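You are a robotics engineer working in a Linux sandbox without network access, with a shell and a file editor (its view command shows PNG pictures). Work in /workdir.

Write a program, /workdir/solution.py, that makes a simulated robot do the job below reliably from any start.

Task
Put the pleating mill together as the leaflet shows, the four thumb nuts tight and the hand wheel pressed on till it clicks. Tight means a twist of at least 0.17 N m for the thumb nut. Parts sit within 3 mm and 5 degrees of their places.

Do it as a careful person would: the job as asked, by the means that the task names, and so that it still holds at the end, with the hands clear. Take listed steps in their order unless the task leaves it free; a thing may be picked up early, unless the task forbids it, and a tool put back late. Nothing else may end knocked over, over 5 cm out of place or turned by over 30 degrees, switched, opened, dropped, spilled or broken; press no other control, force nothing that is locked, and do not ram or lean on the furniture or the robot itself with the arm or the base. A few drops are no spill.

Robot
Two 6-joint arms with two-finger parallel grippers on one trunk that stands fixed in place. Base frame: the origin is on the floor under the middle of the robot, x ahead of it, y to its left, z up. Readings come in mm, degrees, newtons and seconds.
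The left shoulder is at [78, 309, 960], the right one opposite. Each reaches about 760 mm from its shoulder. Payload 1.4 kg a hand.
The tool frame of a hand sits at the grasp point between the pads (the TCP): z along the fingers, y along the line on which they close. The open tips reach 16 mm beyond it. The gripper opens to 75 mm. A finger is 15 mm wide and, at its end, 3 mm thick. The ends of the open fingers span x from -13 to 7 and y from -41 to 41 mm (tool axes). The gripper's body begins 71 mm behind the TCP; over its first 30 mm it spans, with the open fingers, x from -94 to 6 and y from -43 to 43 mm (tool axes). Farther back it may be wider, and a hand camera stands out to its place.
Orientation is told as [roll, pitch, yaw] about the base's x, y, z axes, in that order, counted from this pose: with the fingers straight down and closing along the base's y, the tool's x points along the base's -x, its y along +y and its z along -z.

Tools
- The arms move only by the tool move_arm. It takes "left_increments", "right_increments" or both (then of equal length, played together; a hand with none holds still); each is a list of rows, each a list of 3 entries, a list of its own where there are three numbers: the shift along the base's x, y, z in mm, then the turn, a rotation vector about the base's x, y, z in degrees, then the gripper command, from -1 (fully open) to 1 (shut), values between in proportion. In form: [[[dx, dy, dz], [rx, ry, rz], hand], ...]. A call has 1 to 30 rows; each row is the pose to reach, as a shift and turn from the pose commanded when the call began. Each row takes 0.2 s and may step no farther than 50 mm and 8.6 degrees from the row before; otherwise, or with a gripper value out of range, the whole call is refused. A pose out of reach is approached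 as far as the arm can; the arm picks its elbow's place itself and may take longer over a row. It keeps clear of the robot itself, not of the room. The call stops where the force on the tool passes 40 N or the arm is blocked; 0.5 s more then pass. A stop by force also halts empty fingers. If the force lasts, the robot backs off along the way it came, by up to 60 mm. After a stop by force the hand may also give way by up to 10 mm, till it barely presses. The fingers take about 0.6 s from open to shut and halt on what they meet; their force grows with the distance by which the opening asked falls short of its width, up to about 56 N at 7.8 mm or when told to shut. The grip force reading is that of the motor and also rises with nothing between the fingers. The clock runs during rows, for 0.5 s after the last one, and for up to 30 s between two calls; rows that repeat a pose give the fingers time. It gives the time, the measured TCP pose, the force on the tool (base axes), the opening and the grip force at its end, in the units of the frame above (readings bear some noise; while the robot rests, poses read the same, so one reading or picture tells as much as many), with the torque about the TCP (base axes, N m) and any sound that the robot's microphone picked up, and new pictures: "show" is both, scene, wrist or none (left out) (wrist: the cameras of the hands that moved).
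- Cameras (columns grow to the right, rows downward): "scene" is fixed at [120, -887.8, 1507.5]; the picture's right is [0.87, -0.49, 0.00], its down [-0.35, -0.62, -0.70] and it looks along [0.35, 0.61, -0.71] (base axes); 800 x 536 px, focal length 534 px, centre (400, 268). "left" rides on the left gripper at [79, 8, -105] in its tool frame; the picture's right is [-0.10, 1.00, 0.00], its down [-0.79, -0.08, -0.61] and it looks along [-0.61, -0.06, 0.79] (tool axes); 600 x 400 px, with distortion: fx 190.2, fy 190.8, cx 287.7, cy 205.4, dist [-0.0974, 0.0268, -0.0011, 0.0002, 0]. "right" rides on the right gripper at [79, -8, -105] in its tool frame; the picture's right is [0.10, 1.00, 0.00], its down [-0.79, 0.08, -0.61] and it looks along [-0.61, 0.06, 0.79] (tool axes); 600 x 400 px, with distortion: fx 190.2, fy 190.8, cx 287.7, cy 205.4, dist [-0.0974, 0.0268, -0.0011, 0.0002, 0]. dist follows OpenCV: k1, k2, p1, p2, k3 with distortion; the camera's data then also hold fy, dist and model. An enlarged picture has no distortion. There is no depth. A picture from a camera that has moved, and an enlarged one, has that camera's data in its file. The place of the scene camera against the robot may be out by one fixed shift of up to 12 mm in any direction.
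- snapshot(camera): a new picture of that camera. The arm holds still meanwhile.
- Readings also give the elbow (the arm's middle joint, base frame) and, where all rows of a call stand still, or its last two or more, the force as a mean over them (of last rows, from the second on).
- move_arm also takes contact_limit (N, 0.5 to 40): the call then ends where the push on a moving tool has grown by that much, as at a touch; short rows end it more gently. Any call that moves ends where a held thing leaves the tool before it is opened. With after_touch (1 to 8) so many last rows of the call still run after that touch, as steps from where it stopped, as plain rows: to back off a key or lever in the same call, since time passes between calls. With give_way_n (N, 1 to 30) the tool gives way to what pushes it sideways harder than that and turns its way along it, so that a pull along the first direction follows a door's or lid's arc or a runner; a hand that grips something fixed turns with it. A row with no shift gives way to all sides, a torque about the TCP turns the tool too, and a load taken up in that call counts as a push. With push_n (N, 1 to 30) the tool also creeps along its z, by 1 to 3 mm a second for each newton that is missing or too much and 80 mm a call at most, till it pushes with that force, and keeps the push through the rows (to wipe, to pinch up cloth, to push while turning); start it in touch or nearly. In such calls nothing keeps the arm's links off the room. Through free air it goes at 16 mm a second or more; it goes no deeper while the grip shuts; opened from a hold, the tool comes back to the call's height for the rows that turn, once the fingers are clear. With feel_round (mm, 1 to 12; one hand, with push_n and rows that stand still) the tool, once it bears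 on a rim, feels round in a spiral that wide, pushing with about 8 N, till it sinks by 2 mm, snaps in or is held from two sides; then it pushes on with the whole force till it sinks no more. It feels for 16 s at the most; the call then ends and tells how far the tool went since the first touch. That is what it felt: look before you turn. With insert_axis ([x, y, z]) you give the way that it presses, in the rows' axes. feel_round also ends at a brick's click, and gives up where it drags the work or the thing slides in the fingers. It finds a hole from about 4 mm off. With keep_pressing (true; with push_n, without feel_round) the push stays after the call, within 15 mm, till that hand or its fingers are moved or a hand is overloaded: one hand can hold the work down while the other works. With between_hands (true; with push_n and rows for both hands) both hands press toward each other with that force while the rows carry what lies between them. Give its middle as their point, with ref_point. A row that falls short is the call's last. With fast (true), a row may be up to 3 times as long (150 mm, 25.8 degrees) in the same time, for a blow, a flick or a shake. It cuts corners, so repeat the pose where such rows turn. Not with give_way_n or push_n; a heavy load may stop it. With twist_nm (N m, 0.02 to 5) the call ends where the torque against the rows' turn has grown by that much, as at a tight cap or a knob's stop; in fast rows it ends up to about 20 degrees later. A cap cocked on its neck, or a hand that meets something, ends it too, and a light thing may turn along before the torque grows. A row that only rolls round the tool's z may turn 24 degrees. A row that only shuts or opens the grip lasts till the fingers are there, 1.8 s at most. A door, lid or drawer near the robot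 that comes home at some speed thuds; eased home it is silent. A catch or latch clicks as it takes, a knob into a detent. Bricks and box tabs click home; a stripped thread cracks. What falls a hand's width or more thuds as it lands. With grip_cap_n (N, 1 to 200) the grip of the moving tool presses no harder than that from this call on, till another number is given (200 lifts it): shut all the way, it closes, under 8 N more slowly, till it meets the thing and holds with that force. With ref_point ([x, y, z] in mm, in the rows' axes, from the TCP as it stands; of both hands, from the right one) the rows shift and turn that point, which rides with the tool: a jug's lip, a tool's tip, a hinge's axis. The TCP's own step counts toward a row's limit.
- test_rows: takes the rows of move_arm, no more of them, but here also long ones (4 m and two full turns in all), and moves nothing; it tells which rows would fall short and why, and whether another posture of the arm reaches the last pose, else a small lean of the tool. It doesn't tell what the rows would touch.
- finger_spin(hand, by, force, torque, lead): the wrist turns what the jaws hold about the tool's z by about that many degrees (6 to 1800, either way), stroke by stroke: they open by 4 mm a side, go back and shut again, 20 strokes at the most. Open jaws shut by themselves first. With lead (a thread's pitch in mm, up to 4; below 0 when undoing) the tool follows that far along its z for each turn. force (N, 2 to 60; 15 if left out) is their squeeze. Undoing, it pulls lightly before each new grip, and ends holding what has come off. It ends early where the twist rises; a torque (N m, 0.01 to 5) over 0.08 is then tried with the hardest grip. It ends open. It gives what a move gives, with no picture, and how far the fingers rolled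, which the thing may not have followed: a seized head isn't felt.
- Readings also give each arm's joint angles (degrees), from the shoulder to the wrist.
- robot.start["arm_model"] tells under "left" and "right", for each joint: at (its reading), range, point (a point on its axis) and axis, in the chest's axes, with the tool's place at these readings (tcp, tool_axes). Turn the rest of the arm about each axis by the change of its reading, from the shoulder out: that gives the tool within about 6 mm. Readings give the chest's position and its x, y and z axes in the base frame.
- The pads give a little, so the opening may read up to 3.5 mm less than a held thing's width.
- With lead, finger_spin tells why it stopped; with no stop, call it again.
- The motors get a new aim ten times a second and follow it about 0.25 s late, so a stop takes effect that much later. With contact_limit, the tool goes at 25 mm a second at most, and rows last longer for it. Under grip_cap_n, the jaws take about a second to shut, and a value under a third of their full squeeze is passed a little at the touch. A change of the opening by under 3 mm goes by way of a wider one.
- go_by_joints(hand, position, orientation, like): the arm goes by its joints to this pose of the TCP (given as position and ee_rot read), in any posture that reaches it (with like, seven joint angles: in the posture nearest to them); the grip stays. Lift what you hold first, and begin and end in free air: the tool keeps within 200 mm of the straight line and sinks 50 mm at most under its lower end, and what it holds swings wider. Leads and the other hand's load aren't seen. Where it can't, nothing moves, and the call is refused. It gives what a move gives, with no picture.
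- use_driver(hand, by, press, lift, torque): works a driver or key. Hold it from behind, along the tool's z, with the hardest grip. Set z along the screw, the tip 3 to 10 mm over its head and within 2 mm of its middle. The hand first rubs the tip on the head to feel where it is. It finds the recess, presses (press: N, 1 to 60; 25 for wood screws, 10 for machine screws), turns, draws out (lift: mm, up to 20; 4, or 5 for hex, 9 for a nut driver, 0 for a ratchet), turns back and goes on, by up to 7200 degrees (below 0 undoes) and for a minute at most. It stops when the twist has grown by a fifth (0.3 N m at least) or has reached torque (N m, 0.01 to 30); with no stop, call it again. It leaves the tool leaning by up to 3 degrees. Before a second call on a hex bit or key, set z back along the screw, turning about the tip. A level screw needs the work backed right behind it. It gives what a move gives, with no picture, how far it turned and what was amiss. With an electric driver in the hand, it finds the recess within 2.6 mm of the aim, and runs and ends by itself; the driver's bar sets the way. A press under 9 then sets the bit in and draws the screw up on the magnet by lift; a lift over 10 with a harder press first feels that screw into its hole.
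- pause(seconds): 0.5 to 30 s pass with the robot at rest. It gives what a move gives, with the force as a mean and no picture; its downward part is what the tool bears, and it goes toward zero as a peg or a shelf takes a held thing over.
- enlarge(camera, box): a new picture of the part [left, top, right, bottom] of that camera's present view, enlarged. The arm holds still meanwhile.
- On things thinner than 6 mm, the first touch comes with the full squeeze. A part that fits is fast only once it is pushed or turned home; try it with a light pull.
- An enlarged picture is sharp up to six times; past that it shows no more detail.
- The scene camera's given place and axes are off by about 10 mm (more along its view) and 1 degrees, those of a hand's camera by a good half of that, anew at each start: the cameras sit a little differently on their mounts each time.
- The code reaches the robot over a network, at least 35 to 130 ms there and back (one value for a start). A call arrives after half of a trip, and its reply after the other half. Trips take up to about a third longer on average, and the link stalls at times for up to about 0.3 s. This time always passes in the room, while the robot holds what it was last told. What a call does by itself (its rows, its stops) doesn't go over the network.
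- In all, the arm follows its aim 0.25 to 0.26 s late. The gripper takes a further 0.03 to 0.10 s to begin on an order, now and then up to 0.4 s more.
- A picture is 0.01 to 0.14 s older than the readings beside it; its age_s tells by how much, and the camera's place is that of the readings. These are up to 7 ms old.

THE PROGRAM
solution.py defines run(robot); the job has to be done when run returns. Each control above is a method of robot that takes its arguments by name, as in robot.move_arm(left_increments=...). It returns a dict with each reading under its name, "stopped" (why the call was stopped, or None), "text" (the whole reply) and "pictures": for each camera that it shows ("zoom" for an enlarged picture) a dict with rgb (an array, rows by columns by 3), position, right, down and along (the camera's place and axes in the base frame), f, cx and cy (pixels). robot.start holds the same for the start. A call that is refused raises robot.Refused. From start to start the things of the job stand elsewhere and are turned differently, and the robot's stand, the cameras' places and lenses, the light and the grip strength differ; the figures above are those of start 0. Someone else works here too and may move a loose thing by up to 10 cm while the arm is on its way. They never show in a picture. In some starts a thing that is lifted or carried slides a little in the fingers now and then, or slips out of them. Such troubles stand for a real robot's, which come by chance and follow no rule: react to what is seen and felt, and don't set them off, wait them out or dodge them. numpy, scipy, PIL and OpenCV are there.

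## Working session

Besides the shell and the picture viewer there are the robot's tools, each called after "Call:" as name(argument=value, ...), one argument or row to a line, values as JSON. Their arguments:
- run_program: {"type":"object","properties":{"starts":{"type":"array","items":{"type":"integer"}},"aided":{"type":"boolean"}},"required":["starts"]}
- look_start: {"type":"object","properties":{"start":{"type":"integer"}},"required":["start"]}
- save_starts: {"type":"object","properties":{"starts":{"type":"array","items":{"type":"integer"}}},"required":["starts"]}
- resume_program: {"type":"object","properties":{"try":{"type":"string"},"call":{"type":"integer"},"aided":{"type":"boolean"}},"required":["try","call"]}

Start 0 reads:
t: 0.0
left_position: [277.1, 439.1, 984.2]
left_ee_rot: [0.8, 0.0, 0.0]
left_force: [0.2, -0.8, 0.2]
left_wrist_torque: [-0.01, 0.02, -0.02]
left_grip_width: 74.8
left_grasp_force: 0.1
left_joint angles: [-27.7, 4.8, 0.0, 98.7, 76.2, 90.7, -27.7]
left_elbow: [96.1, 318.6, 1221.3]
right_position: [296.1, -150.0, 986.1]
right_ee_rot: [-0.4, 0.7, -0.1]
right_force: [0.2, 0.4, -0.2]
right_wrist_torque: [0.0, 0.05, -0.01]
right_grip_width: 75.2
right_grasp_force: 0.0
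right_joint angles: [28.2, 10.7, 0.0, 91.5, 78.6, 90.0, 28.2]
right_elbow: [120.0, -266.4, 1220.4]
chest position: [0.0, -0.1, 960.0]
chest axes: [[1.0, -0.0004, 0.0], [0.0004, 1.0, 0.0], [0.0, 0.0, 1.0]]
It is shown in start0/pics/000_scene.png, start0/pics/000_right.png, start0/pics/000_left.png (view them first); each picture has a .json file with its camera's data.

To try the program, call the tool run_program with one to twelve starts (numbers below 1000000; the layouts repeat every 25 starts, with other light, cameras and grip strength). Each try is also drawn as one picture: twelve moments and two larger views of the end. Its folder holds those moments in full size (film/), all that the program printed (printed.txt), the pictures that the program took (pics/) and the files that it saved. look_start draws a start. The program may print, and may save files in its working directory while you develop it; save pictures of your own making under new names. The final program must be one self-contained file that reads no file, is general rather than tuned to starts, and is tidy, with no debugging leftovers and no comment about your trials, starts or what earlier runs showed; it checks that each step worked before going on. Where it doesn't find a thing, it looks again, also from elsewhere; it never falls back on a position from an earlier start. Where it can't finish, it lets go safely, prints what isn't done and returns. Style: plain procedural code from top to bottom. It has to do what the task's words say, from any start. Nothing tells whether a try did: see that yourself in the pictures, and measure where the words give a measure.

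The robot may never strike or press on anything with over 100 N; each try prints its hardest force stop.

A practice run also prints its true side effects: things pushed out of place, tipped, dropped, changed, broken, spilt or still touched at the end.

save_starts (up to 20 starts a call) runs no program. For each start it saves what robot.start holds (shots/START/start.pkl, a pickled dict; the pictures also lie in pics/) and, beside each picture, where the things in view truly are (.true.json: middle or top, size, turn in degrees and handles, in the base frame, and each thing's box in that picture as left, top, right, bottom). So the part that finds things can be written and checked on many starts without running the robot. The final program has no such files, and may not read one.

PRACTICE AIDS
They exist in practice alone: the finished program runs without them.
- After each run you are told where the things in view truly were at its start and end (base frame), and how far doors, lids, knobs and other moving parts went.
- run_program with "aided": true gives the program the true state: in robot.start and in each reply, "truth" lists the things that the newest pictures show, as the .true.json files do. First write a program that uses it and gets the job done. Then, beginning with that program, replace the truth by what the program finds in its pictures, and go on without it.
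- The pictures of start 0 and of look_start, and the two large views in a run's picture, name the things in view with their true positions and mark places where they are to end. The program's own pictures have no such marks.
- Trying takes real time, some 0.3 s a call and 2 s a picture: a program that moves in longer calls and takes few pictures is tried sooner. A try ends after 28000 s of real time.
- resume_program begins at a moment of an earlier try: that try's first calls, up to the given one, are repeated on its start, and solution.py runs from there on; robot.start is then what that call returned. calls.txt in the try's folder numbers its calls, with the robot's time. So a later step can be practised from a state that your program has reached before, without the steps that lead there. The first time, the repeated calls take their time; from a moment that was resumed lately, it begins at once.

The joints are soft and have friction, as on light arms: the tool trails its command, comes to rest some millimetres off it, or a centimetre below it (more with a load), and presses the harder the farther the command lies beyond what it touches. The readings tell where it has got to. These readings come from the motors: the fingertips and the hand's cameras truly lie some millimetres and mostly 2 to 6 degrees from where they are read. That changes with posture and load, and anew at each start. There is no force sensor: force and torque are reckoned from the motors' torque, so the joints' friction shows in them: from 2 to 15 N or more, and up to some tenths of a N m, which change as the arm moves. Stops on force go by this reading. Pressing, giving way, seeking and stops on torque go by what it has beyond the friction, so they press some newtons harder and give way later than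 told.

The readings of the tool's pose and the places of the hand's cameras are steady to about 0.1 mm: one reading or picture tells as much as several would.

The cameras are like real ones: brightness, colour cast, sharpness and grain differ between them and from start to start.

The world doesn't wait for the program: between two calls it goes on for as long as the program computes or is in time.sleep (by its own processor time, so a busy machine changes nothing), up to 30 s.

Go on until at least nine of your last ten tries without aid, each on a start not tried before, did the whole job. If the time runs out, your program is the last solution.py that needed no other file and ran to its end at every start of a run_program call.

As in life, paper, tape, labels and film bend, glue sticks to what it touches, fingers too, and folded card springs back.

```bash
cd /workdir; ls -laR . | head -50; cat start0/pics/*.json; nproc; free -g; python3 -c "import cv2, scipy, numpy; print(cv2.__version__, scipy.__version__, numpy.__version__)"
```

```text
.:
total 16
drwxr-xr-x  4 agent agent 4096 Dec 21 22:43 .
drwxr-xr-x 22 root  root  4096 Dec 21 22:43 ..
drwxr-xr-x  2 agent agent 4096 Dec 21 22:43 pics
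drwxr-xr-x  3 agent agent 4096 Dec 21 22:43 start0

./pics:
total 8
drwxr-xr-x 2 agent agent 4096 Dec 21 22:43 .
drwxr-xr-x 4 agent agent 4096 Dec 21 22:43 ..

./start0:
total 12
drwxr-xr-x 3 agent agent 4096 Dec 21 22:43 .
drwxr-xr-x 4 agent agent 4096 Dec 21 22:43 ..
drwxr-xr-x 2 agent agent 4096 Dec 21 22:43 pics

./start0/pics:
total 1252
drwxr-xr-x 2 agent agent   4096 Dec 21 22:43 .
drwxr-xr-x 3 agent agent   4096 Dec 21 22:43 ..
-rw-r--r-- 1 agent agent    276 Jan  1  1970 000_left.json
-rw-r--r-- 1 agent agent 310059 Jan  1  1970 000_left.png
-rw-r--r-- 1 agent agent    276 Jan  1  1970 000_right.json
-rw-r--r-- 1 agent agent 315344 Jan  1  1970 000_right.png
-rw-r--r-- 1 agent agent    195 Jan  1  1970 000_scene.json
-rw-r--r-- 1 agent agent 634788 Jan  1  1970 000_scene.png
{"position": [198.0, 444.8, 1088.9], "right": [0.0976, 0.9952, 0.0141], "down": [0.7881, -0.0859, 0.6095], "along": [0.6078, -0.0484, -0.7927], "f": 190.2, "cx": 287.7, "cy": 205.4, "fy": 190.8, "dist": [-0.0974, 0.0268, -0.0011, 0.0002, 0], "model": "radial", "age_s": 0.018}{"position": [219.5, -156.5, 1092.5], "right": [-0.0965, 0.9953, -0.0045], "down": [0.7952, 0.0799, 0.601], "along": [0.5985, 0.0545, -0.7993], "f": 190.2, "cx": 287.7, "cy": 205.4, "fy": 190.8, "dist": [-0.0974, 0.0268, -0.0011, 0.0002, 0], "model": "radial", "age_s": 0.034}{"position": [120.0, -887.8, 1507.5], "right": [0.8699, -0.4932, 0.0], "down": [-0.351, -0.619, -0.7026], "along": [0.3465, 0.6112, -0.7116], "f": 533.6, "cx": 400.0, "cy": 268.0, "age_s": 0.062}2
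               total        used        free      shared  buff/cache   available
Mem:               3           0           3           0           0           3
Swap:              0           0           0
4.12.0 1.16.1 2.3.5
```

View /workdir/start0/pics/000_scene.png

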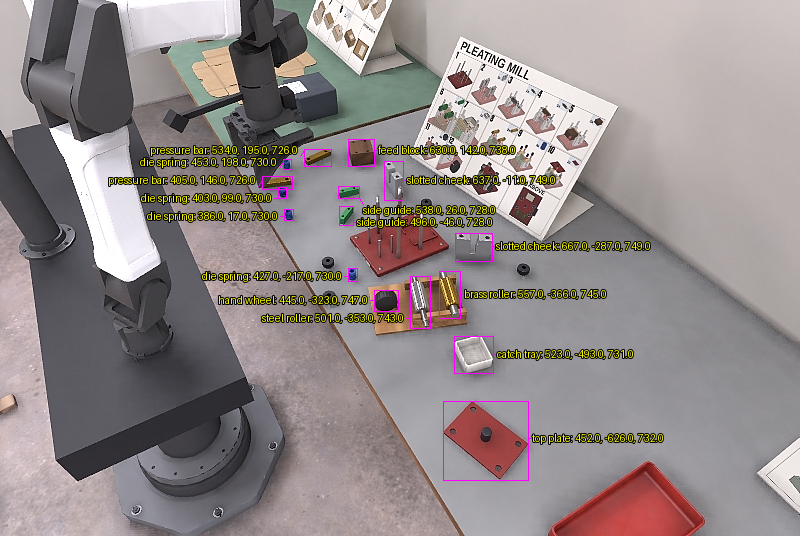

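View /workdir/start0/pics/000_right.png

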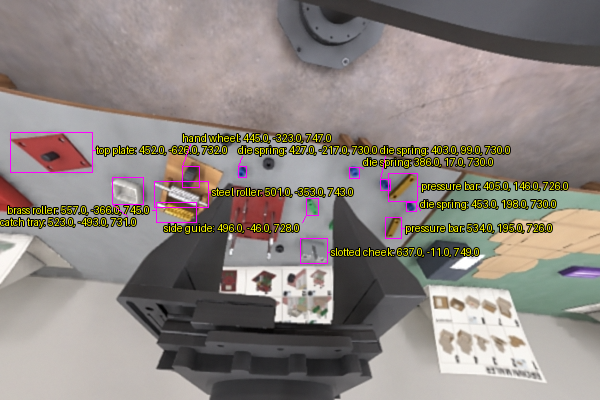

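View /workdir/start0/pics/000_left.png

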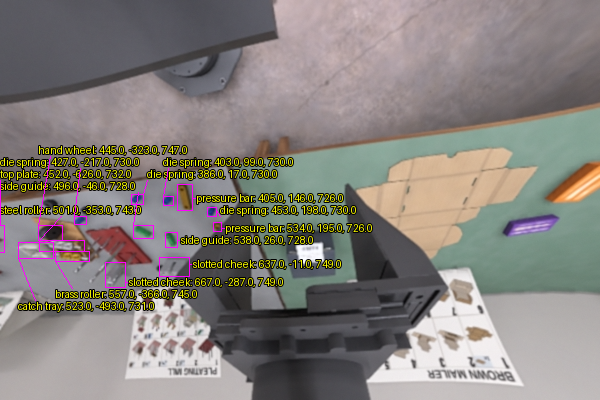

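```bash
cd /workdir; cat > solution.py <<'E'
import pickle, numpy as np
from PIL import Image
def run(robot):
    s = robot.start
    print({k:(v if k not in ('pictures',) else None) for k,v in s.items()})
    print([a for a in dir(robot) if not a.startswith('_')])
    for i,b in enumerate([[400,30,630,245],[420,50,530,140],[490,70,620,170],[405,100,520,190],[470,130,590,230],[340,190,460,285],[360,255,480,345],[260,130,420,235]]):
        r = robot.enlarge(camera='scene', box=b)
        p = r['pictures']['zoom']
        print(b, p['rgb'].shape, {k:v for k,v in p.items() if k!='rgb'})
E
```

```text
(no output)
```

Call:
run_program(
  starts=[0],
  aided=true,
)

```text
start 0: the program ran to its end; ended at 0 s after 8 calls; force stops 0; side effects: none; picture: runs/001_start0/film.png
truly, at the start (base frame, mm): steel roller middle [501.0, -353.0, 743.0], turned -16.0 degrees; brass roller middle [557.0, -366.0, 745.0], turned -21.0 degrees; slotted cheek middle [637.0, -11.0, 749.0], turned -7.0 degrees; pressure bar middle [405.0, 146.0, 726.0], turned -106.0 degrees; side guide middle [538.0, 26.0, 728.0], turned 81.0 degrees; slotted cheek middle [667.0, -287.0, 749.0], turned -125.0 degrees; pressure bar middle [534.0, 195.0, 726.0], turned 101.0 degrees; side guide middle [496.0, -46.0, 728.0], turned 127.0 degrees; feed block middle [630.0, 142.0, 738.0], turned 72.0 degrees; catch tray middle [523.0, -493.0, 731.0], turned 77.0 degrees; top plate middle [452.0, -626.0, 732.0], turned -73.0 degrees; die spring middle [386.0, 17.0, 730.0], turned -152.0 degrees; die spring middle [403.0, 99.0, 730.0], turned -146.0 degrees; die spring middle [427.0, -217.0, 730.0], turned 162.0 degrees; die spring middle [453.0, 198.0, 730.0], turned 54.0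 degrees; hand wheel middle [445.0, -323.0, 747.0], turned 91.0 degrees
truly, at the end (base frame, mm): steel roller middle [501.0, -353.0, 743.0], turned -16.0 degrees; brass roller middle [557.0, -366.0, 745.0], turned -21.0 degrees; slotted cheek middle [637.0, -11.0, 749.0], turned -7.0 degrees; pressure bar middle [405.0, 146.0, 726.0], turned -106.0 degrees; side guide middle [538.0, 26.0, 728.0], turned 81.0 degrees; slotted cheek middle [667.0, -287.0, 749.0], turned -125.0 degrees; pressure bar middle [534.0, 195.0, 726.0], turned 101.0 degrees; side guide middle [496.0, -46.0, 728.0], turned 127.0 degrees; feed block middle [630.0, 142.0, 738.0], turned 72.0 degrees; catch tray middle [523.0, -493.0, 731.0], turned 77.0 degrees; top plate middle [452.0, -626.0, 732.0], turned -73.0 degrees; die spring middle [386.0, 17.0, 730.0], turned -152.0 degrees; die spring middle [403.0, 99.0, 730.0], turned -146.0 degrees; die spring middle [427.0, -217.0, 730.0], turned 162.0 degrees; die spring middle [453.0, 198.0, 730.0], turned 54.0 degrees; hand wheel middle [445.0, -323.0, 747.0], turned 91.0 degrees
, 0.0], [0.0, 0.0, 0.0], [-0.4718, 0.8817, 0.0], [-0.4718, 0.8817, 0.0], [-0.8816, -0.4718, 0.0143], [-0.0126, -0.0067, -0.9999]], 'slides': [False, False, False, False, False, False, False], 'tcp': [296.4, -149.9, 26.2], 'tool_axes': [[-0.9999, 0.0006, 0.0126], [0.0005, 1.0, -0.0067], [-0.0126, -0.0067, -0.9999]]}}}
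['Refused', 'start']
[400, 30, 630, 245] (536, 800, 3) {'position': array([ 120. , -887.8, 1507.5]), 'right': array([ 0.8699, -0.4932,  0.    ]), 'down': array([-0.351 , -0.619 , -0.7026]), 'along': array([ 0.3465,  0.6112, -0.7116]), 'f': 1330.3, 'cx': 113.3, 'cy': 593.3, 'age_s': 0.055}
[420, 50, 530, 140] (536, 800, 3) {'position': array([ 120. , -887.8, 1507.5]), 'right': array([ 0.8699, -0.4932,  0.    ]), 'down': array([-0.351 , -0.619 , -0.7026]), 'along': array([ 0.3465,  0.6112, -0.7116]), 'f': 3178.0, 'cx': -46.7, 'cy': 1298.3, 'age_s': 0.059}
[490, 70, 620, 170] (536, 800, 3) {'position': array([ 120. , -887.8, 1507.5]), 'right': array([ 0.8699, -0.4932,  0.    ]), 'down': array([-0.351 , -0.619 , -0.7026]), 'along': array([ 0.3465,  0.6112, -0.7116]), 'f': 2860.2, 'cx': -430.8, 'cy': 1061.3, 'age_s': 0.042}
[405, 100, 520, 190] (536, 800, 3) {'position': array([ 120. , -887.8, 1507.5]), 'right': array([ 0.8699, -0.4932,  0.    ]), 'down': array([-0.351 , -0.619 , -0.7026]), 'along': array([ 0.3465,  0.6112, -0.7116]), 'f': 3178.0, 'cx': 27.8, 'cy': 1000.5, 'age_s': 0.102}
[470, 130, 590, 230] (536, 800, 3) {'position': array([ 120. , -887.8, 1507.5]), 'right': array([ 0.8699, -0.4932,  0.    ]), 'down': array([-0.351 , -0.619 , -0.7026]), 'along': array([ 0.3465,  0.6112, -0.7116]), 'f': 2860.2, 'cx': -296.8, 'cy': 739.7, 'age_s': 0.085}
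[340, 190, 460, 285] (536, 800, 3) {'position': array([ 120. , -887.8, 1507.5]), 'right': array([ 0.8699, -0.4932,  0.    ]), 'down': array([-0.351 , -0.619 , -0.7026]), 'along': array([ 0.3465,  0.6112, -0.7116]), 'f': 3010.8, 'cx': 400.0, 'cy': 440.1, 'age_s': 0.079}
[360, 255, 480, 345] (536, 800, 3) {'position': array([ 120. , -887.8, 1507.5]), 'right': array([ 0.8699, -0.4932,  0.    ]), 'down': array([-0.351 , -0.619 , -0.7026]), 'along': array([ 0.3465,  0.6112, -0.7116]), 'f': 3178.0, 'cx': 280.9, 'cy': 77.4, 'age_s': 0.072}
[260, 130, 420, 235] (536, 800, 3) {'position': array([ 120. , -887.8, 1507.5]), 'right': array([ 0.8699, -0.4932,  0.    ]), 'down': array([-0.351 , -0.619 , -0.7026]), 'along': array([ 0.3465,  0.6112, -0.7116]), 'f': 2668.1, 'cx': 700.0, 'cy': 695.5, 'age_s': 0.055}
```

Call:
save_starts(
  starts=[0,1,2,3,4,5,6,7,8,9,10,11],
)

```text
shots/0: start.pkl, pics/000_scene.true.json, pics/000_right.true.json, pics/000_left.true.json
shots/1: start.pkl, pics/000_scene.true.json, pics/000_right.true.json, pics/000_left.true.json
shots/2: start.pkl, pics/000_scene.true.json, pics/000_right.true.json, pics/000_left.true.json
shots/3: start.pkl, pics/000_scene.true.json, pics/000_right.true.json, pics/000_left.true.json
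shots/4: start.pkl, pics/000_scene.true.json, pics/000_right.true.json, pics/000_left.true.json
shots/5: start.pkl, pics/000_scene.true.json, pics/000_right.true.json, pics/000_left.true.json
shots/6: start.pkl, pics/000_scene.true.json, pics/000_right.true.json, pics/000_left.true.json
shots/7: start.pkl, pics/000_scene.true.json, pics/000_right.true.json, pics/000_left.true.json
shots/8: start.pkl, pics/000_scene.true.json, pics/000_right.true.json, pics/000_left.true.json
shots/9: start.pkl, pics/000_scene.true.json, pics/000_right.true.json, pics/000_left.true.json
shots/10: start.pkl, pics/000_scene.true.json, pics/000_right.true.json, pics/000_left.true.json
shots/11: start.pkl, pics/000_scene.true.json, pics/000_right.true.json, pics/000_left.true.json
```

```bash
cd /workdir; ls -R runs/001_start0; cat runs/001_start0/printed.txt | head -c 9000; echo; cat shots/0/pics/000_scene.true.json
```

```text
runs/001_start0:
calls.txt
film
film.png
pics
printed.txt
solution.py

runs/001_start0/film:
00_0s.png
01_0s.png
02_0s.png
03_0s.png
04_0s.png
05_0s.png
06_0s.png
07_0s.png
08_0s.png
09_0s.png
10_0s.png
11_0s.png

runs/001_start0/pics:
000_left.json
000_left.png
000_right.json
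000_right.png
000_scene.json
000_scene.png
001_zoom.json
001_zoom.png
002_zoom.json
002_zoom.png
003_zoom.json
003_zoom.png
004_zoom.json
004_zoom.png
005_zoom.json
005_zoom.png
006_zoom.json
006_zoom.png
007_zoom.json
007_zoom.png
008_zoom.json
008_zoom.png
{'stopped': None, 'text': 't: 0.0\nleft_position: [277.1, 439.1, 984.2]\nleft_ee_rot: [0.8, 0.0, 0.0]\nleft_force: [0.2, -0.8, 0.2]\nleft_wrist_torque: [-0.01, 0.02, -0.02]\nleft_grip_width: 74.8\nleft_grasp_force: 0.1\nleft_joint angles: [-27.7, 4.8, 0.0, 98.7, 76.2, 90.7, -27.7]\nleft_elbow: [96.1, 318.6, 1221.3]\nright_position: [296.1, -150.0, 986.1]\nright_ee_rot: [-0.4, 0.7, -0.1]\nright_force: [0.2, 0.4, -0.2]\nright_wrist_torque: [0.0, 0.05, -0.01]\nright_grip_width: 75.2\nright_grasp_force: 0.0\nright_joint angles: [28.2, 10.7, 0.0, 91.5, 78.6, 90.0, 28.2]\nright_elbow: [120.0, -266.4, 1220.4]\nchest position: [0.0, -0.1, 960.0]\nchest axes: [[1.0, -0.0004, 0.0], [0.0004, 1.0, 0.0], [0.0, 0.0, 1.0]]', 't': 0.0, 'left_position': [277.1, 439.1, 984.2], 'left_ee_rot': [0.8, 0.0, 0.0], 'left_force': [0.2, -0.8, 0.2], 'left_wrist_torque': [-0.01, 0.02, -0.02], 'left_grip_width': 74.8, 'left_grasp_force': 0.1, 'left_joint angles': [-27.7, 4.8, 0.0, 98.7, 76.2, 90.7, -27.7], 'left_elbow': [96.1, 318.6, 1221.3], 'right_position': [296.1, -150.0, 986.1], 'right_ee_rot': [-0.4, 0.7, -0.1], 'right_force': [0.2, 0.4, -0.2], 'right_wrist_torque': [0.0, 0.05, -0.01], 'right_grip_width': 75.2, 'right_grasp_force': 0.0, 'right_joint angles': [28.2, 10.7, 0.0, 91.5, 78.6, 90.0, 28.2], 'right_elbow': [120.0, -266.4, 1220.4], 'chest position': [0.0, -0.1, 960.0], 'chest axes': [[1.0, -0.0004, 0.0], [0.0004, 1.0, 0.0], [0.0, 0.0, 1.0]], 'truth': [{'name': 'steel roller', 'centre': [501.0, -353.0, 743.0], 'size': [25.0, 25.0, 121.0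], 'yaw': -16.0, 'tilt': 90, 'foot_top_z': [730.0, 756.0]}, {'name': 'brass roller', 'centre': [557.0, -366.0, 745.0], 'size': [25.0, 25.0, 106.0], 'yaw': -21.0, 'tilt': 90, 'foot_top_z': [732.0, 758.0]}, {'name': 'slotted cheek', 'centre': [637.0, -11.0, 749.0], 'size': [18.0, 70.0, 58.0], 'yaw': -7.0, 'tilt': 0, 'foot_top_z': [720.0, 777.0]}, {'name': 'pressure bar', 'centre': [405.0, 146.0, 726.0], 'size': [18.0, 70.0, 12.0], 'yaw': -106.0, 'tilt': 0, 'foot_top_z': [720.0, 732.0]}, {'name': 'side guide', 'centre': [538.0, 26.0, 728.0], 'size': [12.0, 46.0, 16.0], 'yaw': 81.0, 'tilt': 0, 'foot_top_z': [720.0, 736.0]}, {'name': 'slotted cheek', 'centre': [667.0, -287.0, 749.0], 'size': [18.0, 70.0, 58.0], 'yaw': -125.0, 'tilt': 0, 'foot_top_z': [720.0, 777.0]}, {'name': 'pressure bar', 'centre': [534.0, 195.0, 726.0], 'size': [18.0, 70.0, 12.0], 'yaw': 101.0, 'tilt': 0, 'foot_top_z': [720.0, 732.0]}, {'name': 'side guide', 'centre': [496.0, -46.0, 728.0], 'size': [12.0, 46.0, 16.0], 'yaw': 127.0, 'tilt': 0, 'foot_top_z': [720.0, 736.0]}, {'name': 'feed block', 'centre': [630.0, 142.0, 738.0], 'size': [58.0, 56.0, 36.0], 'yaw': 72.0, 'tilt': 0, 'foot_top_z': [720.0, 756.0]}, {'name': 'catch tray', 'centre': [523.0, -493.0, 731.0], 'size': [55.0, 50.0, 22.0], 'yaw': 77.0, 'tilt': 0, 'foot_top_z': [720.0, 742.0]}, {'name': 'top plate', 'centre': [452.0, -626.0, 732.0], 'size': [108.0, 74.0, 25.0], 'yaw': -73.0, 'tilt': 0, 'foot_top_z': [720.0, 745.0]}, {'name': 'die spring', 'centre': [386.0, 17.0, 730.0], 'size': [15.0, 15.0, 20.0], 'yaw': -152.0, 'tilt': 0, 'foot_top_z': [720.0, 740.0]}, {'name': 'die spring', 'centre': [403.0, 99.0, 730.0], 'size': [15.0, 15.0, 20.0], 'yaw': -146.0, 'tilt': 0, 'foot_top_z': [720.0, 740.0]}, {'name': 'die spring', 'centre': [427.0, -217.0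, 730.0], 'size': [15.0, 15.0, 20.0], 'yaw': 162.0, 'tilt': 0, 'foot_top_z': [720.0, 740.0]}, {'name': 'die spring', 'centre': [453.0, 198.0, 730.0], 'size': [15.0, 15.0, 20.0], 'yaw': 54.0, 'tilt': 0, 'foot_top_z': [720.0, 740.0]}, {'name': 'hand wheel', 'centre': [445.0, -323.0, 747.0], 'size': [41.0, 41.0, 18.0], 'yaw': 91.0, 'tilt': 90, 'foot_top_z': [726.0, 767.0]}], 'pictures': None, 'arm_model': {'left': {'at': [-27.7, 4.79, 0.0, 98.7, 76.18, 90.71, -27.68], 'range': [[-148.0, 173.0], [-88.0, 118.0], [0.0, 0.0], [2.0, 175.0], [-88.0, 88.0], [2.0, 178.0], [-118.0, 118.0]], 'point': [[60.0, 300.0, -40.9], [77.7, 309.3, 0.0], [77.7, 309.3, 0.0], [97.2, 319.5, 263.1], [320.6, 436.8, 264.3], [355.9, 455.4, 190.5], [320.9, 437.5, 155.0]], 'axis': [[0.0, 0.0, -1.0], [-0.4649, 0.8854, 0.0], [0.0, 0.0, 0.0], [-0.4649, 0.8854, 0.0], [-0.4649, 0.8854, 0.0], [0.8854, 0.4649, 0.0058], [0.0006, -0.0136, 0.9999]], 'slides': [False, False, False, False, False, False, False], 'tcp': [276.8, 439.3, 24.0], 'tool_axes': [[-1.0, -0.0005, 0.0006], [-0.0005, 0.9999, 0.0136], [-0.0006, 0.0136, -0.9999]]}, 'right': {'at': [28.15, 10.75, 0.0, 91.51, 78.55, 90.0, 28.19], 'range': [[-148.0, 173.0], [-88.0, 118.0], [0.0, 0.0], [2.0, 175.0], [-88.0, 88.0], [2.0, 178.0], [-118.0, 118.0]], 'point': [[60.0, -300.0, -40.9], [77.6, -290.5, 0.0], [77.6, -290.5, 0.0], [121.0, -267.3, 259.4], [343.4, -148.3, 266.0], [377.3, -130.2, 191.4], [342.0, -149.1, 156.7]], 'axis': [[0.0, 0.0, 1.0], [-0.4718, 0.8817, 0.0], [0.0, 0.0, 0.0], [-0.4718, 0.8817, 0.0], [-0.4718, 0.8817, 0.0], [-0.8816, -0.4718, 0.0143], [-0.0126, -0.0067, -0.9999]], 'slides': [False, False, False, False, False, False, False], 'tcp': [296.4, -149.9, 26.2], 'tool_axes': [[-0.9999, 0.0006, 0.0126], [0.0005, 1.0, -0.0067], [-0.0126, -0.0067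, -0.9999]]}}}
['Refused', 'start']
[400, 30, 630, 245] (536, 800, 3) {'position': array([ 120. , -887.8, 1507.5]), 'right': array([ 0.8699, -0.4932,  0.    ]), 'down': array([-0.351 , -0.619 , -0.7026]), 'along': array([ 0.3465,  0.6112, -0.7116]), 'f': 1330.3, 'cx': 113.3, 'cy': 593.3, 'age_s': 0.055}
[420, 50, 530, 140] (536, 800, 3) {'position': array([ 120. , -887.8, 1507.5]), 'right': array([ 0.8699, -0.4932,  0.    ]), 'down': array([-0.351 , -0.619 , -0.7026]), 'along': array([ 0.3465,  0.6112, -0.7116]), 'f': 3178.0, 'cx': -46.7, 'cy': 1298.3, 'age_s': 0.059}
[490, 70, 620, 170] (536, 800, 3) {'position': array([ 120. , -887.8, 1507.5]), 'right': array([ 0.8699, -0.4932,  0.    ]), 'down': array([-0.351 , -0.619 , -0.7026]), 'along': array([ 0.3465,  0.6112, -0.7116]), 'f': 2860.2, 'cx': -430.8, 'cy': 1061.3, 'age_s': 0.042}
[405, 100, 520, 190] (536, 800, 3) {'position': array([ 120. , -887.8, 1507.5]), 'right': array([ 0.8699, -0.4932,  0.    ]), 'down': array([-0.351 , -0.619 , -0.7026]), 'along': array([ 0.3465,  0.6112, -0.7116]), 'f': 3178.0, 'cx': 27.8, 'cy': 1000.5, 'age_s': 0.102}
[470, 130, 590, 230] (536, 800, 3) {'position': array([ 120. , -887.8, 1507.5]), 'right': array([ 0.8699, -0.4932,  0.    ]), 'down': array([-0.351 , -0.619 , -0.7026]), 'along': array([ 0.3465,  0.6112, -0.7116]), 'f': 2860.2, 'cx': -296.8, 'cy': 739.7, 'age_s': 0.085}
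[340, 190, 460, 285] (536, 800, 3) {'position': array([ 120. , -887.8, 1507.5]), 'right': array([ 0.8699, -0.4932,  0.    ]), 'down': array([-0.351 , -0.619 , -0.7026]), 'along': array([ 0.3465,  0.6112, -0.7116]), 'f': 3010.8, 'cx': 400.0, 'cy': 440.1, 'age_s': 0.079}
[360, 255, 480, 345] (536, 800, 3) {'position': array([ 120. , -887.8, 1507.5]), 'right': array([ 0.8699, -0.4932,  0.    ]), 'down': array([-0.351 , -0.619 , -0.7026]), 'along': array([ 0.3465,  0.6112, -0.7116]), 'f': 3178.0, 'cx': 280.9, 'cy': 77.4, 'age_s': 0.072}
[260, 130, 420, 235] (536, 800, 3) {'position': array([ 120. , -887.8, 1507.5]), 'right': array([ 0.8699, -0.4932,  0.    ]), 'down': array([-0.351 , -0.619 , -0.7026]), 'along': array([ 0.3465,  0.6112, -0.7116]), 'f': 2668.1, 'cx': 700.0, 'cy': 695.5, 'age_s': 0.055}

{"time_s": 0.0, "things": [{"name": "steel roller", "centre": [501.0, -353.0, 743.0], "size": [25.0, 25.0, 121.0], "yaw": -16.0, "tilt": 90, "foot_top_z": [730.0, 756.0], "box": [410, 276, 430, 328]}, {"name": "brass roller", "centre": [557.0, -366.0, 745.0], "size": [25.0, 25.0, 106.0], "yaw": -21.0, "tilt": 90, "foot_top_z": [732.0, 758.0], "box": [439, 271, 460, 318]}, {"name": "slotted cheek", "centre": [637.0, -11.0, 749.0], "size": [18.0, 70.0, 58.0], "yaw": -7.0, "tilt": 0, "foot_top_z": [720.0, 777.0], "box": [384, 161, 403, 200]}, {"name": "pressure bar", "centre": [405.0, 146.0, 726.0], "size": [18.0, 70.0, 12.0], "yaw": -106.0, "tilt": 0, "foot_top_z": [720.0, 732.0], "box": [262, 176, 292, 189]}, {"name": "side guide", "centre": [538.0, 26.0, 728.0], "size": [12.0, 46.0, 16.0], "yaw": 81.0, "tilt": 0, "foot_top_z": [720.0, 736.0], "box": [338, 186, 359, 198]}, {"name": "slotted cheek", "centre": [667.0, -287.0, 749.0], "size": [18.0, 70.0, 58.0], "yaw": -125.0, "tilt":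 0, "foot_top_z": [720.0, 777.0], "box": [455, 233, 492, 261]}, {"name": "pressure bar", "centre": [534.0, 195.0, 726.0], "size": [18.0, 70.0, 12.0], "yaw": 101.0, "tilt": 0, "foot_top_z": [720.0, 732.0], "box": [304, 149, 331, 166]}, {"name": "side guide", "centre": [496.0, -46.0, 728.0], "size": [12.0, 46.0, 16.0], "yaw": 127.0, "tilt": 0, "foot_top_z": [720.0, 736.0], "box": [339, 206, 353, 225]}, {"name": "feed block", "centre": [630.0, 142.0, 738.0], "size": [58.0, 56.0, 36.0], "yaw": 72.0, "tilt": 0, "foot_top_z": [720.0, 756.0], "box": [348, 139, 374, 166]}, {"name": "catch tray", "centre": [523.0, -493.0, 731.0], "size": [55.0, 50.0, 22.0], "yaw": 77.0, "tilt": 0, "foot_top_z": [720.0, 742.0], "box": [454, 336, 493, 373]}, {"name": "top plate", "centre": [452.0, -626.0, 732.0], "size": [108.0, 74.0, 25.0], "yaw": -73.0, "tilt": 0, "foot_top_z": [720.0, 745.0], "box": [443, 401, 528, 480]}, {"name": "die spring", "centre": [386.0, 17.0, 730.0], "size": [15.0, 15.0, 20.0], "yaw": -152.0, "tilt": 0, "foot_top_z": [720.0, 740.0], "box": [284, 209, 293, 220]}, {"name": "die spring", "centre": [403.0, 99.0, 730.0], "size": [15.0, 15.0, 20.0], "yaw": -146.0, "tilt": 0, "foot_top_z": [720.0, 740.0], "box": [278, 187, 286, 198]}, {"name": "die spring", "centre": [427.0, -217.0, 730.0], "size": [15.0, 15.0, 20.0], "yaw": 162.0, "tilt": 0, "foot_top_z": [720.0, 740.0], "box": [348, 268, 357, 281]}, {"name": "die spring", "centre": [453.0, 198.0, 730.0], "size": [15.0, 15.0, 20.0], "yaw": 54.0, "tilt": 0, "foot_top_z": [720.0, 740.0], "box": [283, 159, 291, 169]}, {"name": "hand wheel", "centre": [445.0, -323.0, 747.0], "size": [41.0, 41.0, 18.0], "yaw": 91.0, "tilt": 90, "foot_top_z": [726.0, 767.0], "box": [374, 290, 398, 311]}]}
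```

View /workdir/runs/001_start0/pics/001_zoom.png

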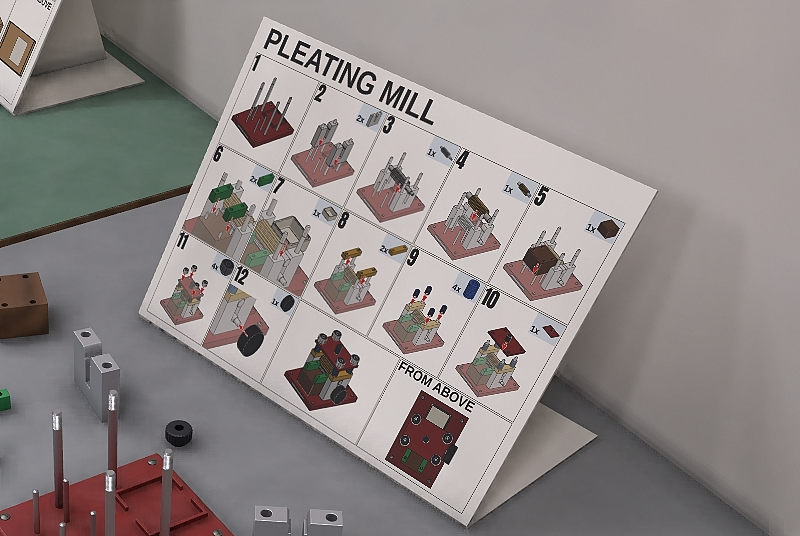

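View /workdir/runs/001_start0/pics/002_zoom.png

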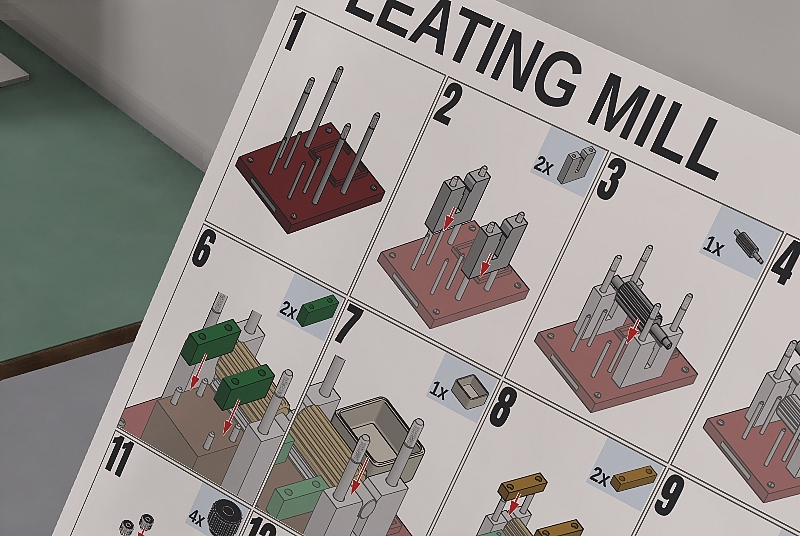

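View /workdir/runs/001_start0/pics/006_zoom.png

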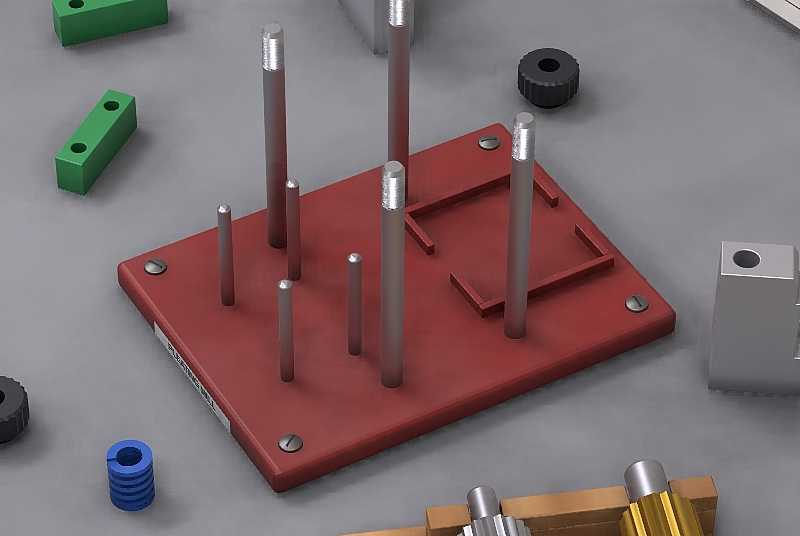

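View /workdir/runs/001_start0/pics/007_zoom.png

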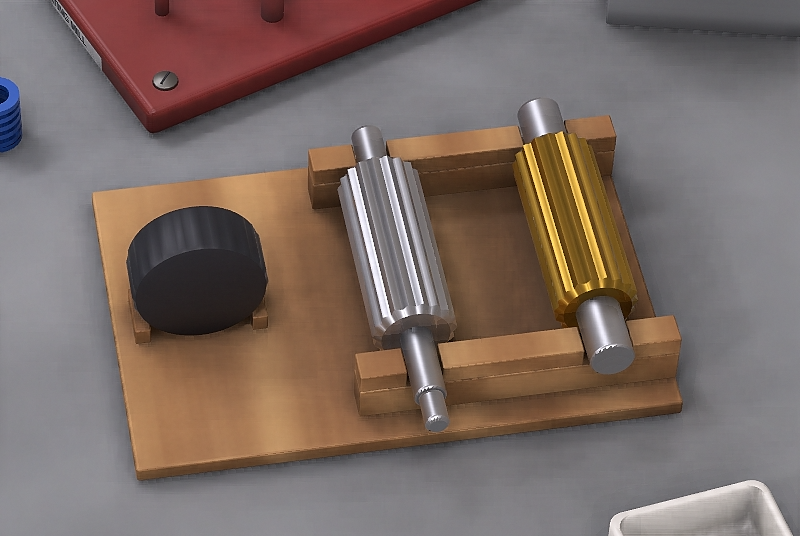

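View /workdir/runs/001_start0/pics/008_zoom.png

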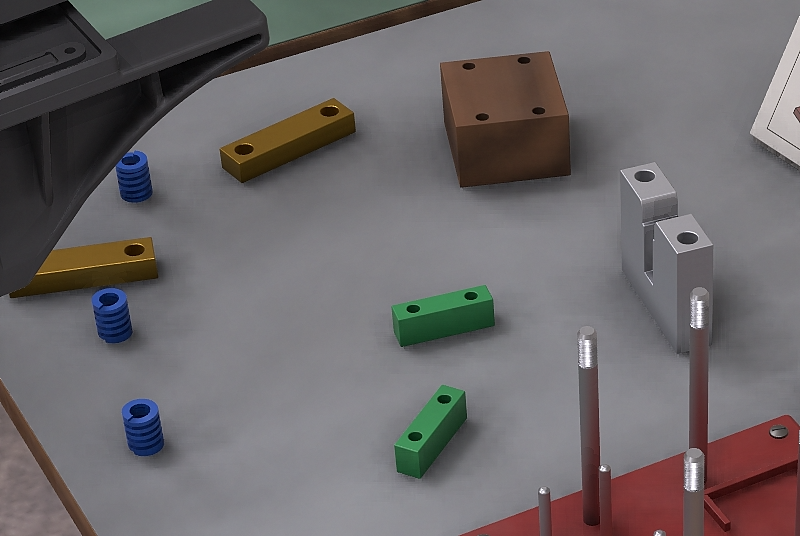

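View /workdir/runs/001_start0/pics/003_zoom.png

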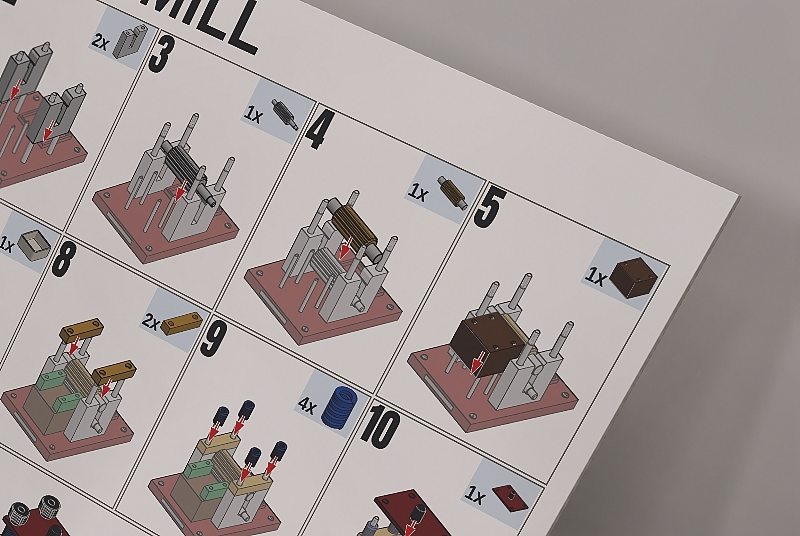

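View /workdir/runs/001_start0/pics/004_zoom.png

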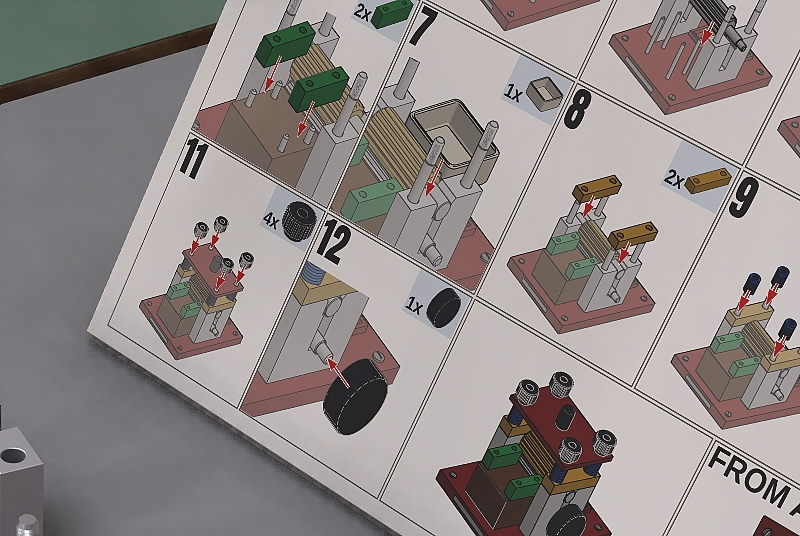

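View /workdir/runs/001_start0/pics/005_zoom.png

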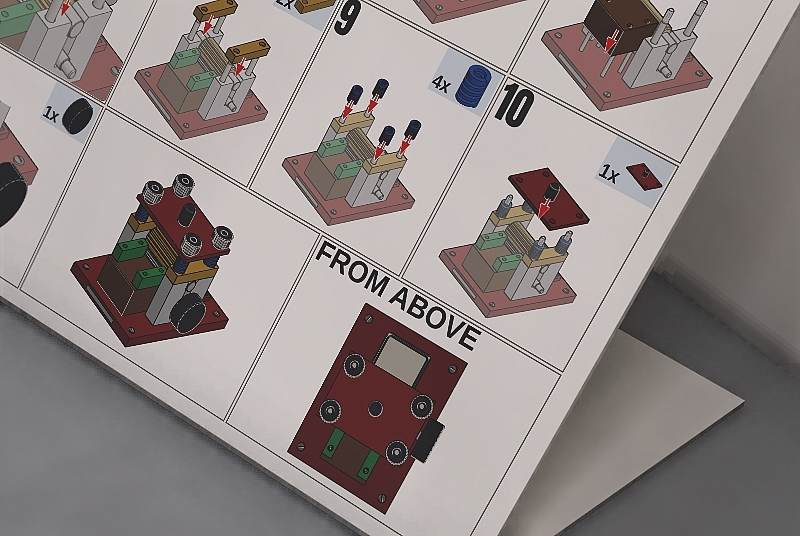

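```bash
cd /workdir; ls shots/1/pics; python3 -c "
from PIL import Image
ims=[Image.open(f'shots/{i}/pics/000_scene.png') for i in range(1,7)]
W=Image.new('RGB',(1600,536*3))
for i,m in enumerate(ims): W.paste(m,((i%2)*800,(i//2)*536))
W.save('pics/m1.png')
"; which gcc g++ cc clang; python3 -m pip list 2>/dev/null
```

```text
000_left.json
000_left.png
000_left.true.json
000_right.json
000_right.png
000_right.true.json
000_scene.json
000_scene.png
000_scene.true.jsonwhich: no gcc in (/usr/local/sbin:/usr/local/bin:/usr/sbin:/usr/bin:/sbin:/bin)
which: no g++ in (/usr/local/sbin:/usr/local/bin:/usr/sbin:/usr/bin:/sbin:/bin)
which: no cc in (/usr/local/sbin:/usr/local/bin:/usr/sbin:/usr/bin:/sbin:/bin)
which: no clang in (/usr/local/sbin:/usr/local/bin:/usr/sbin:/usr/bin:/sbin:/bin)
```

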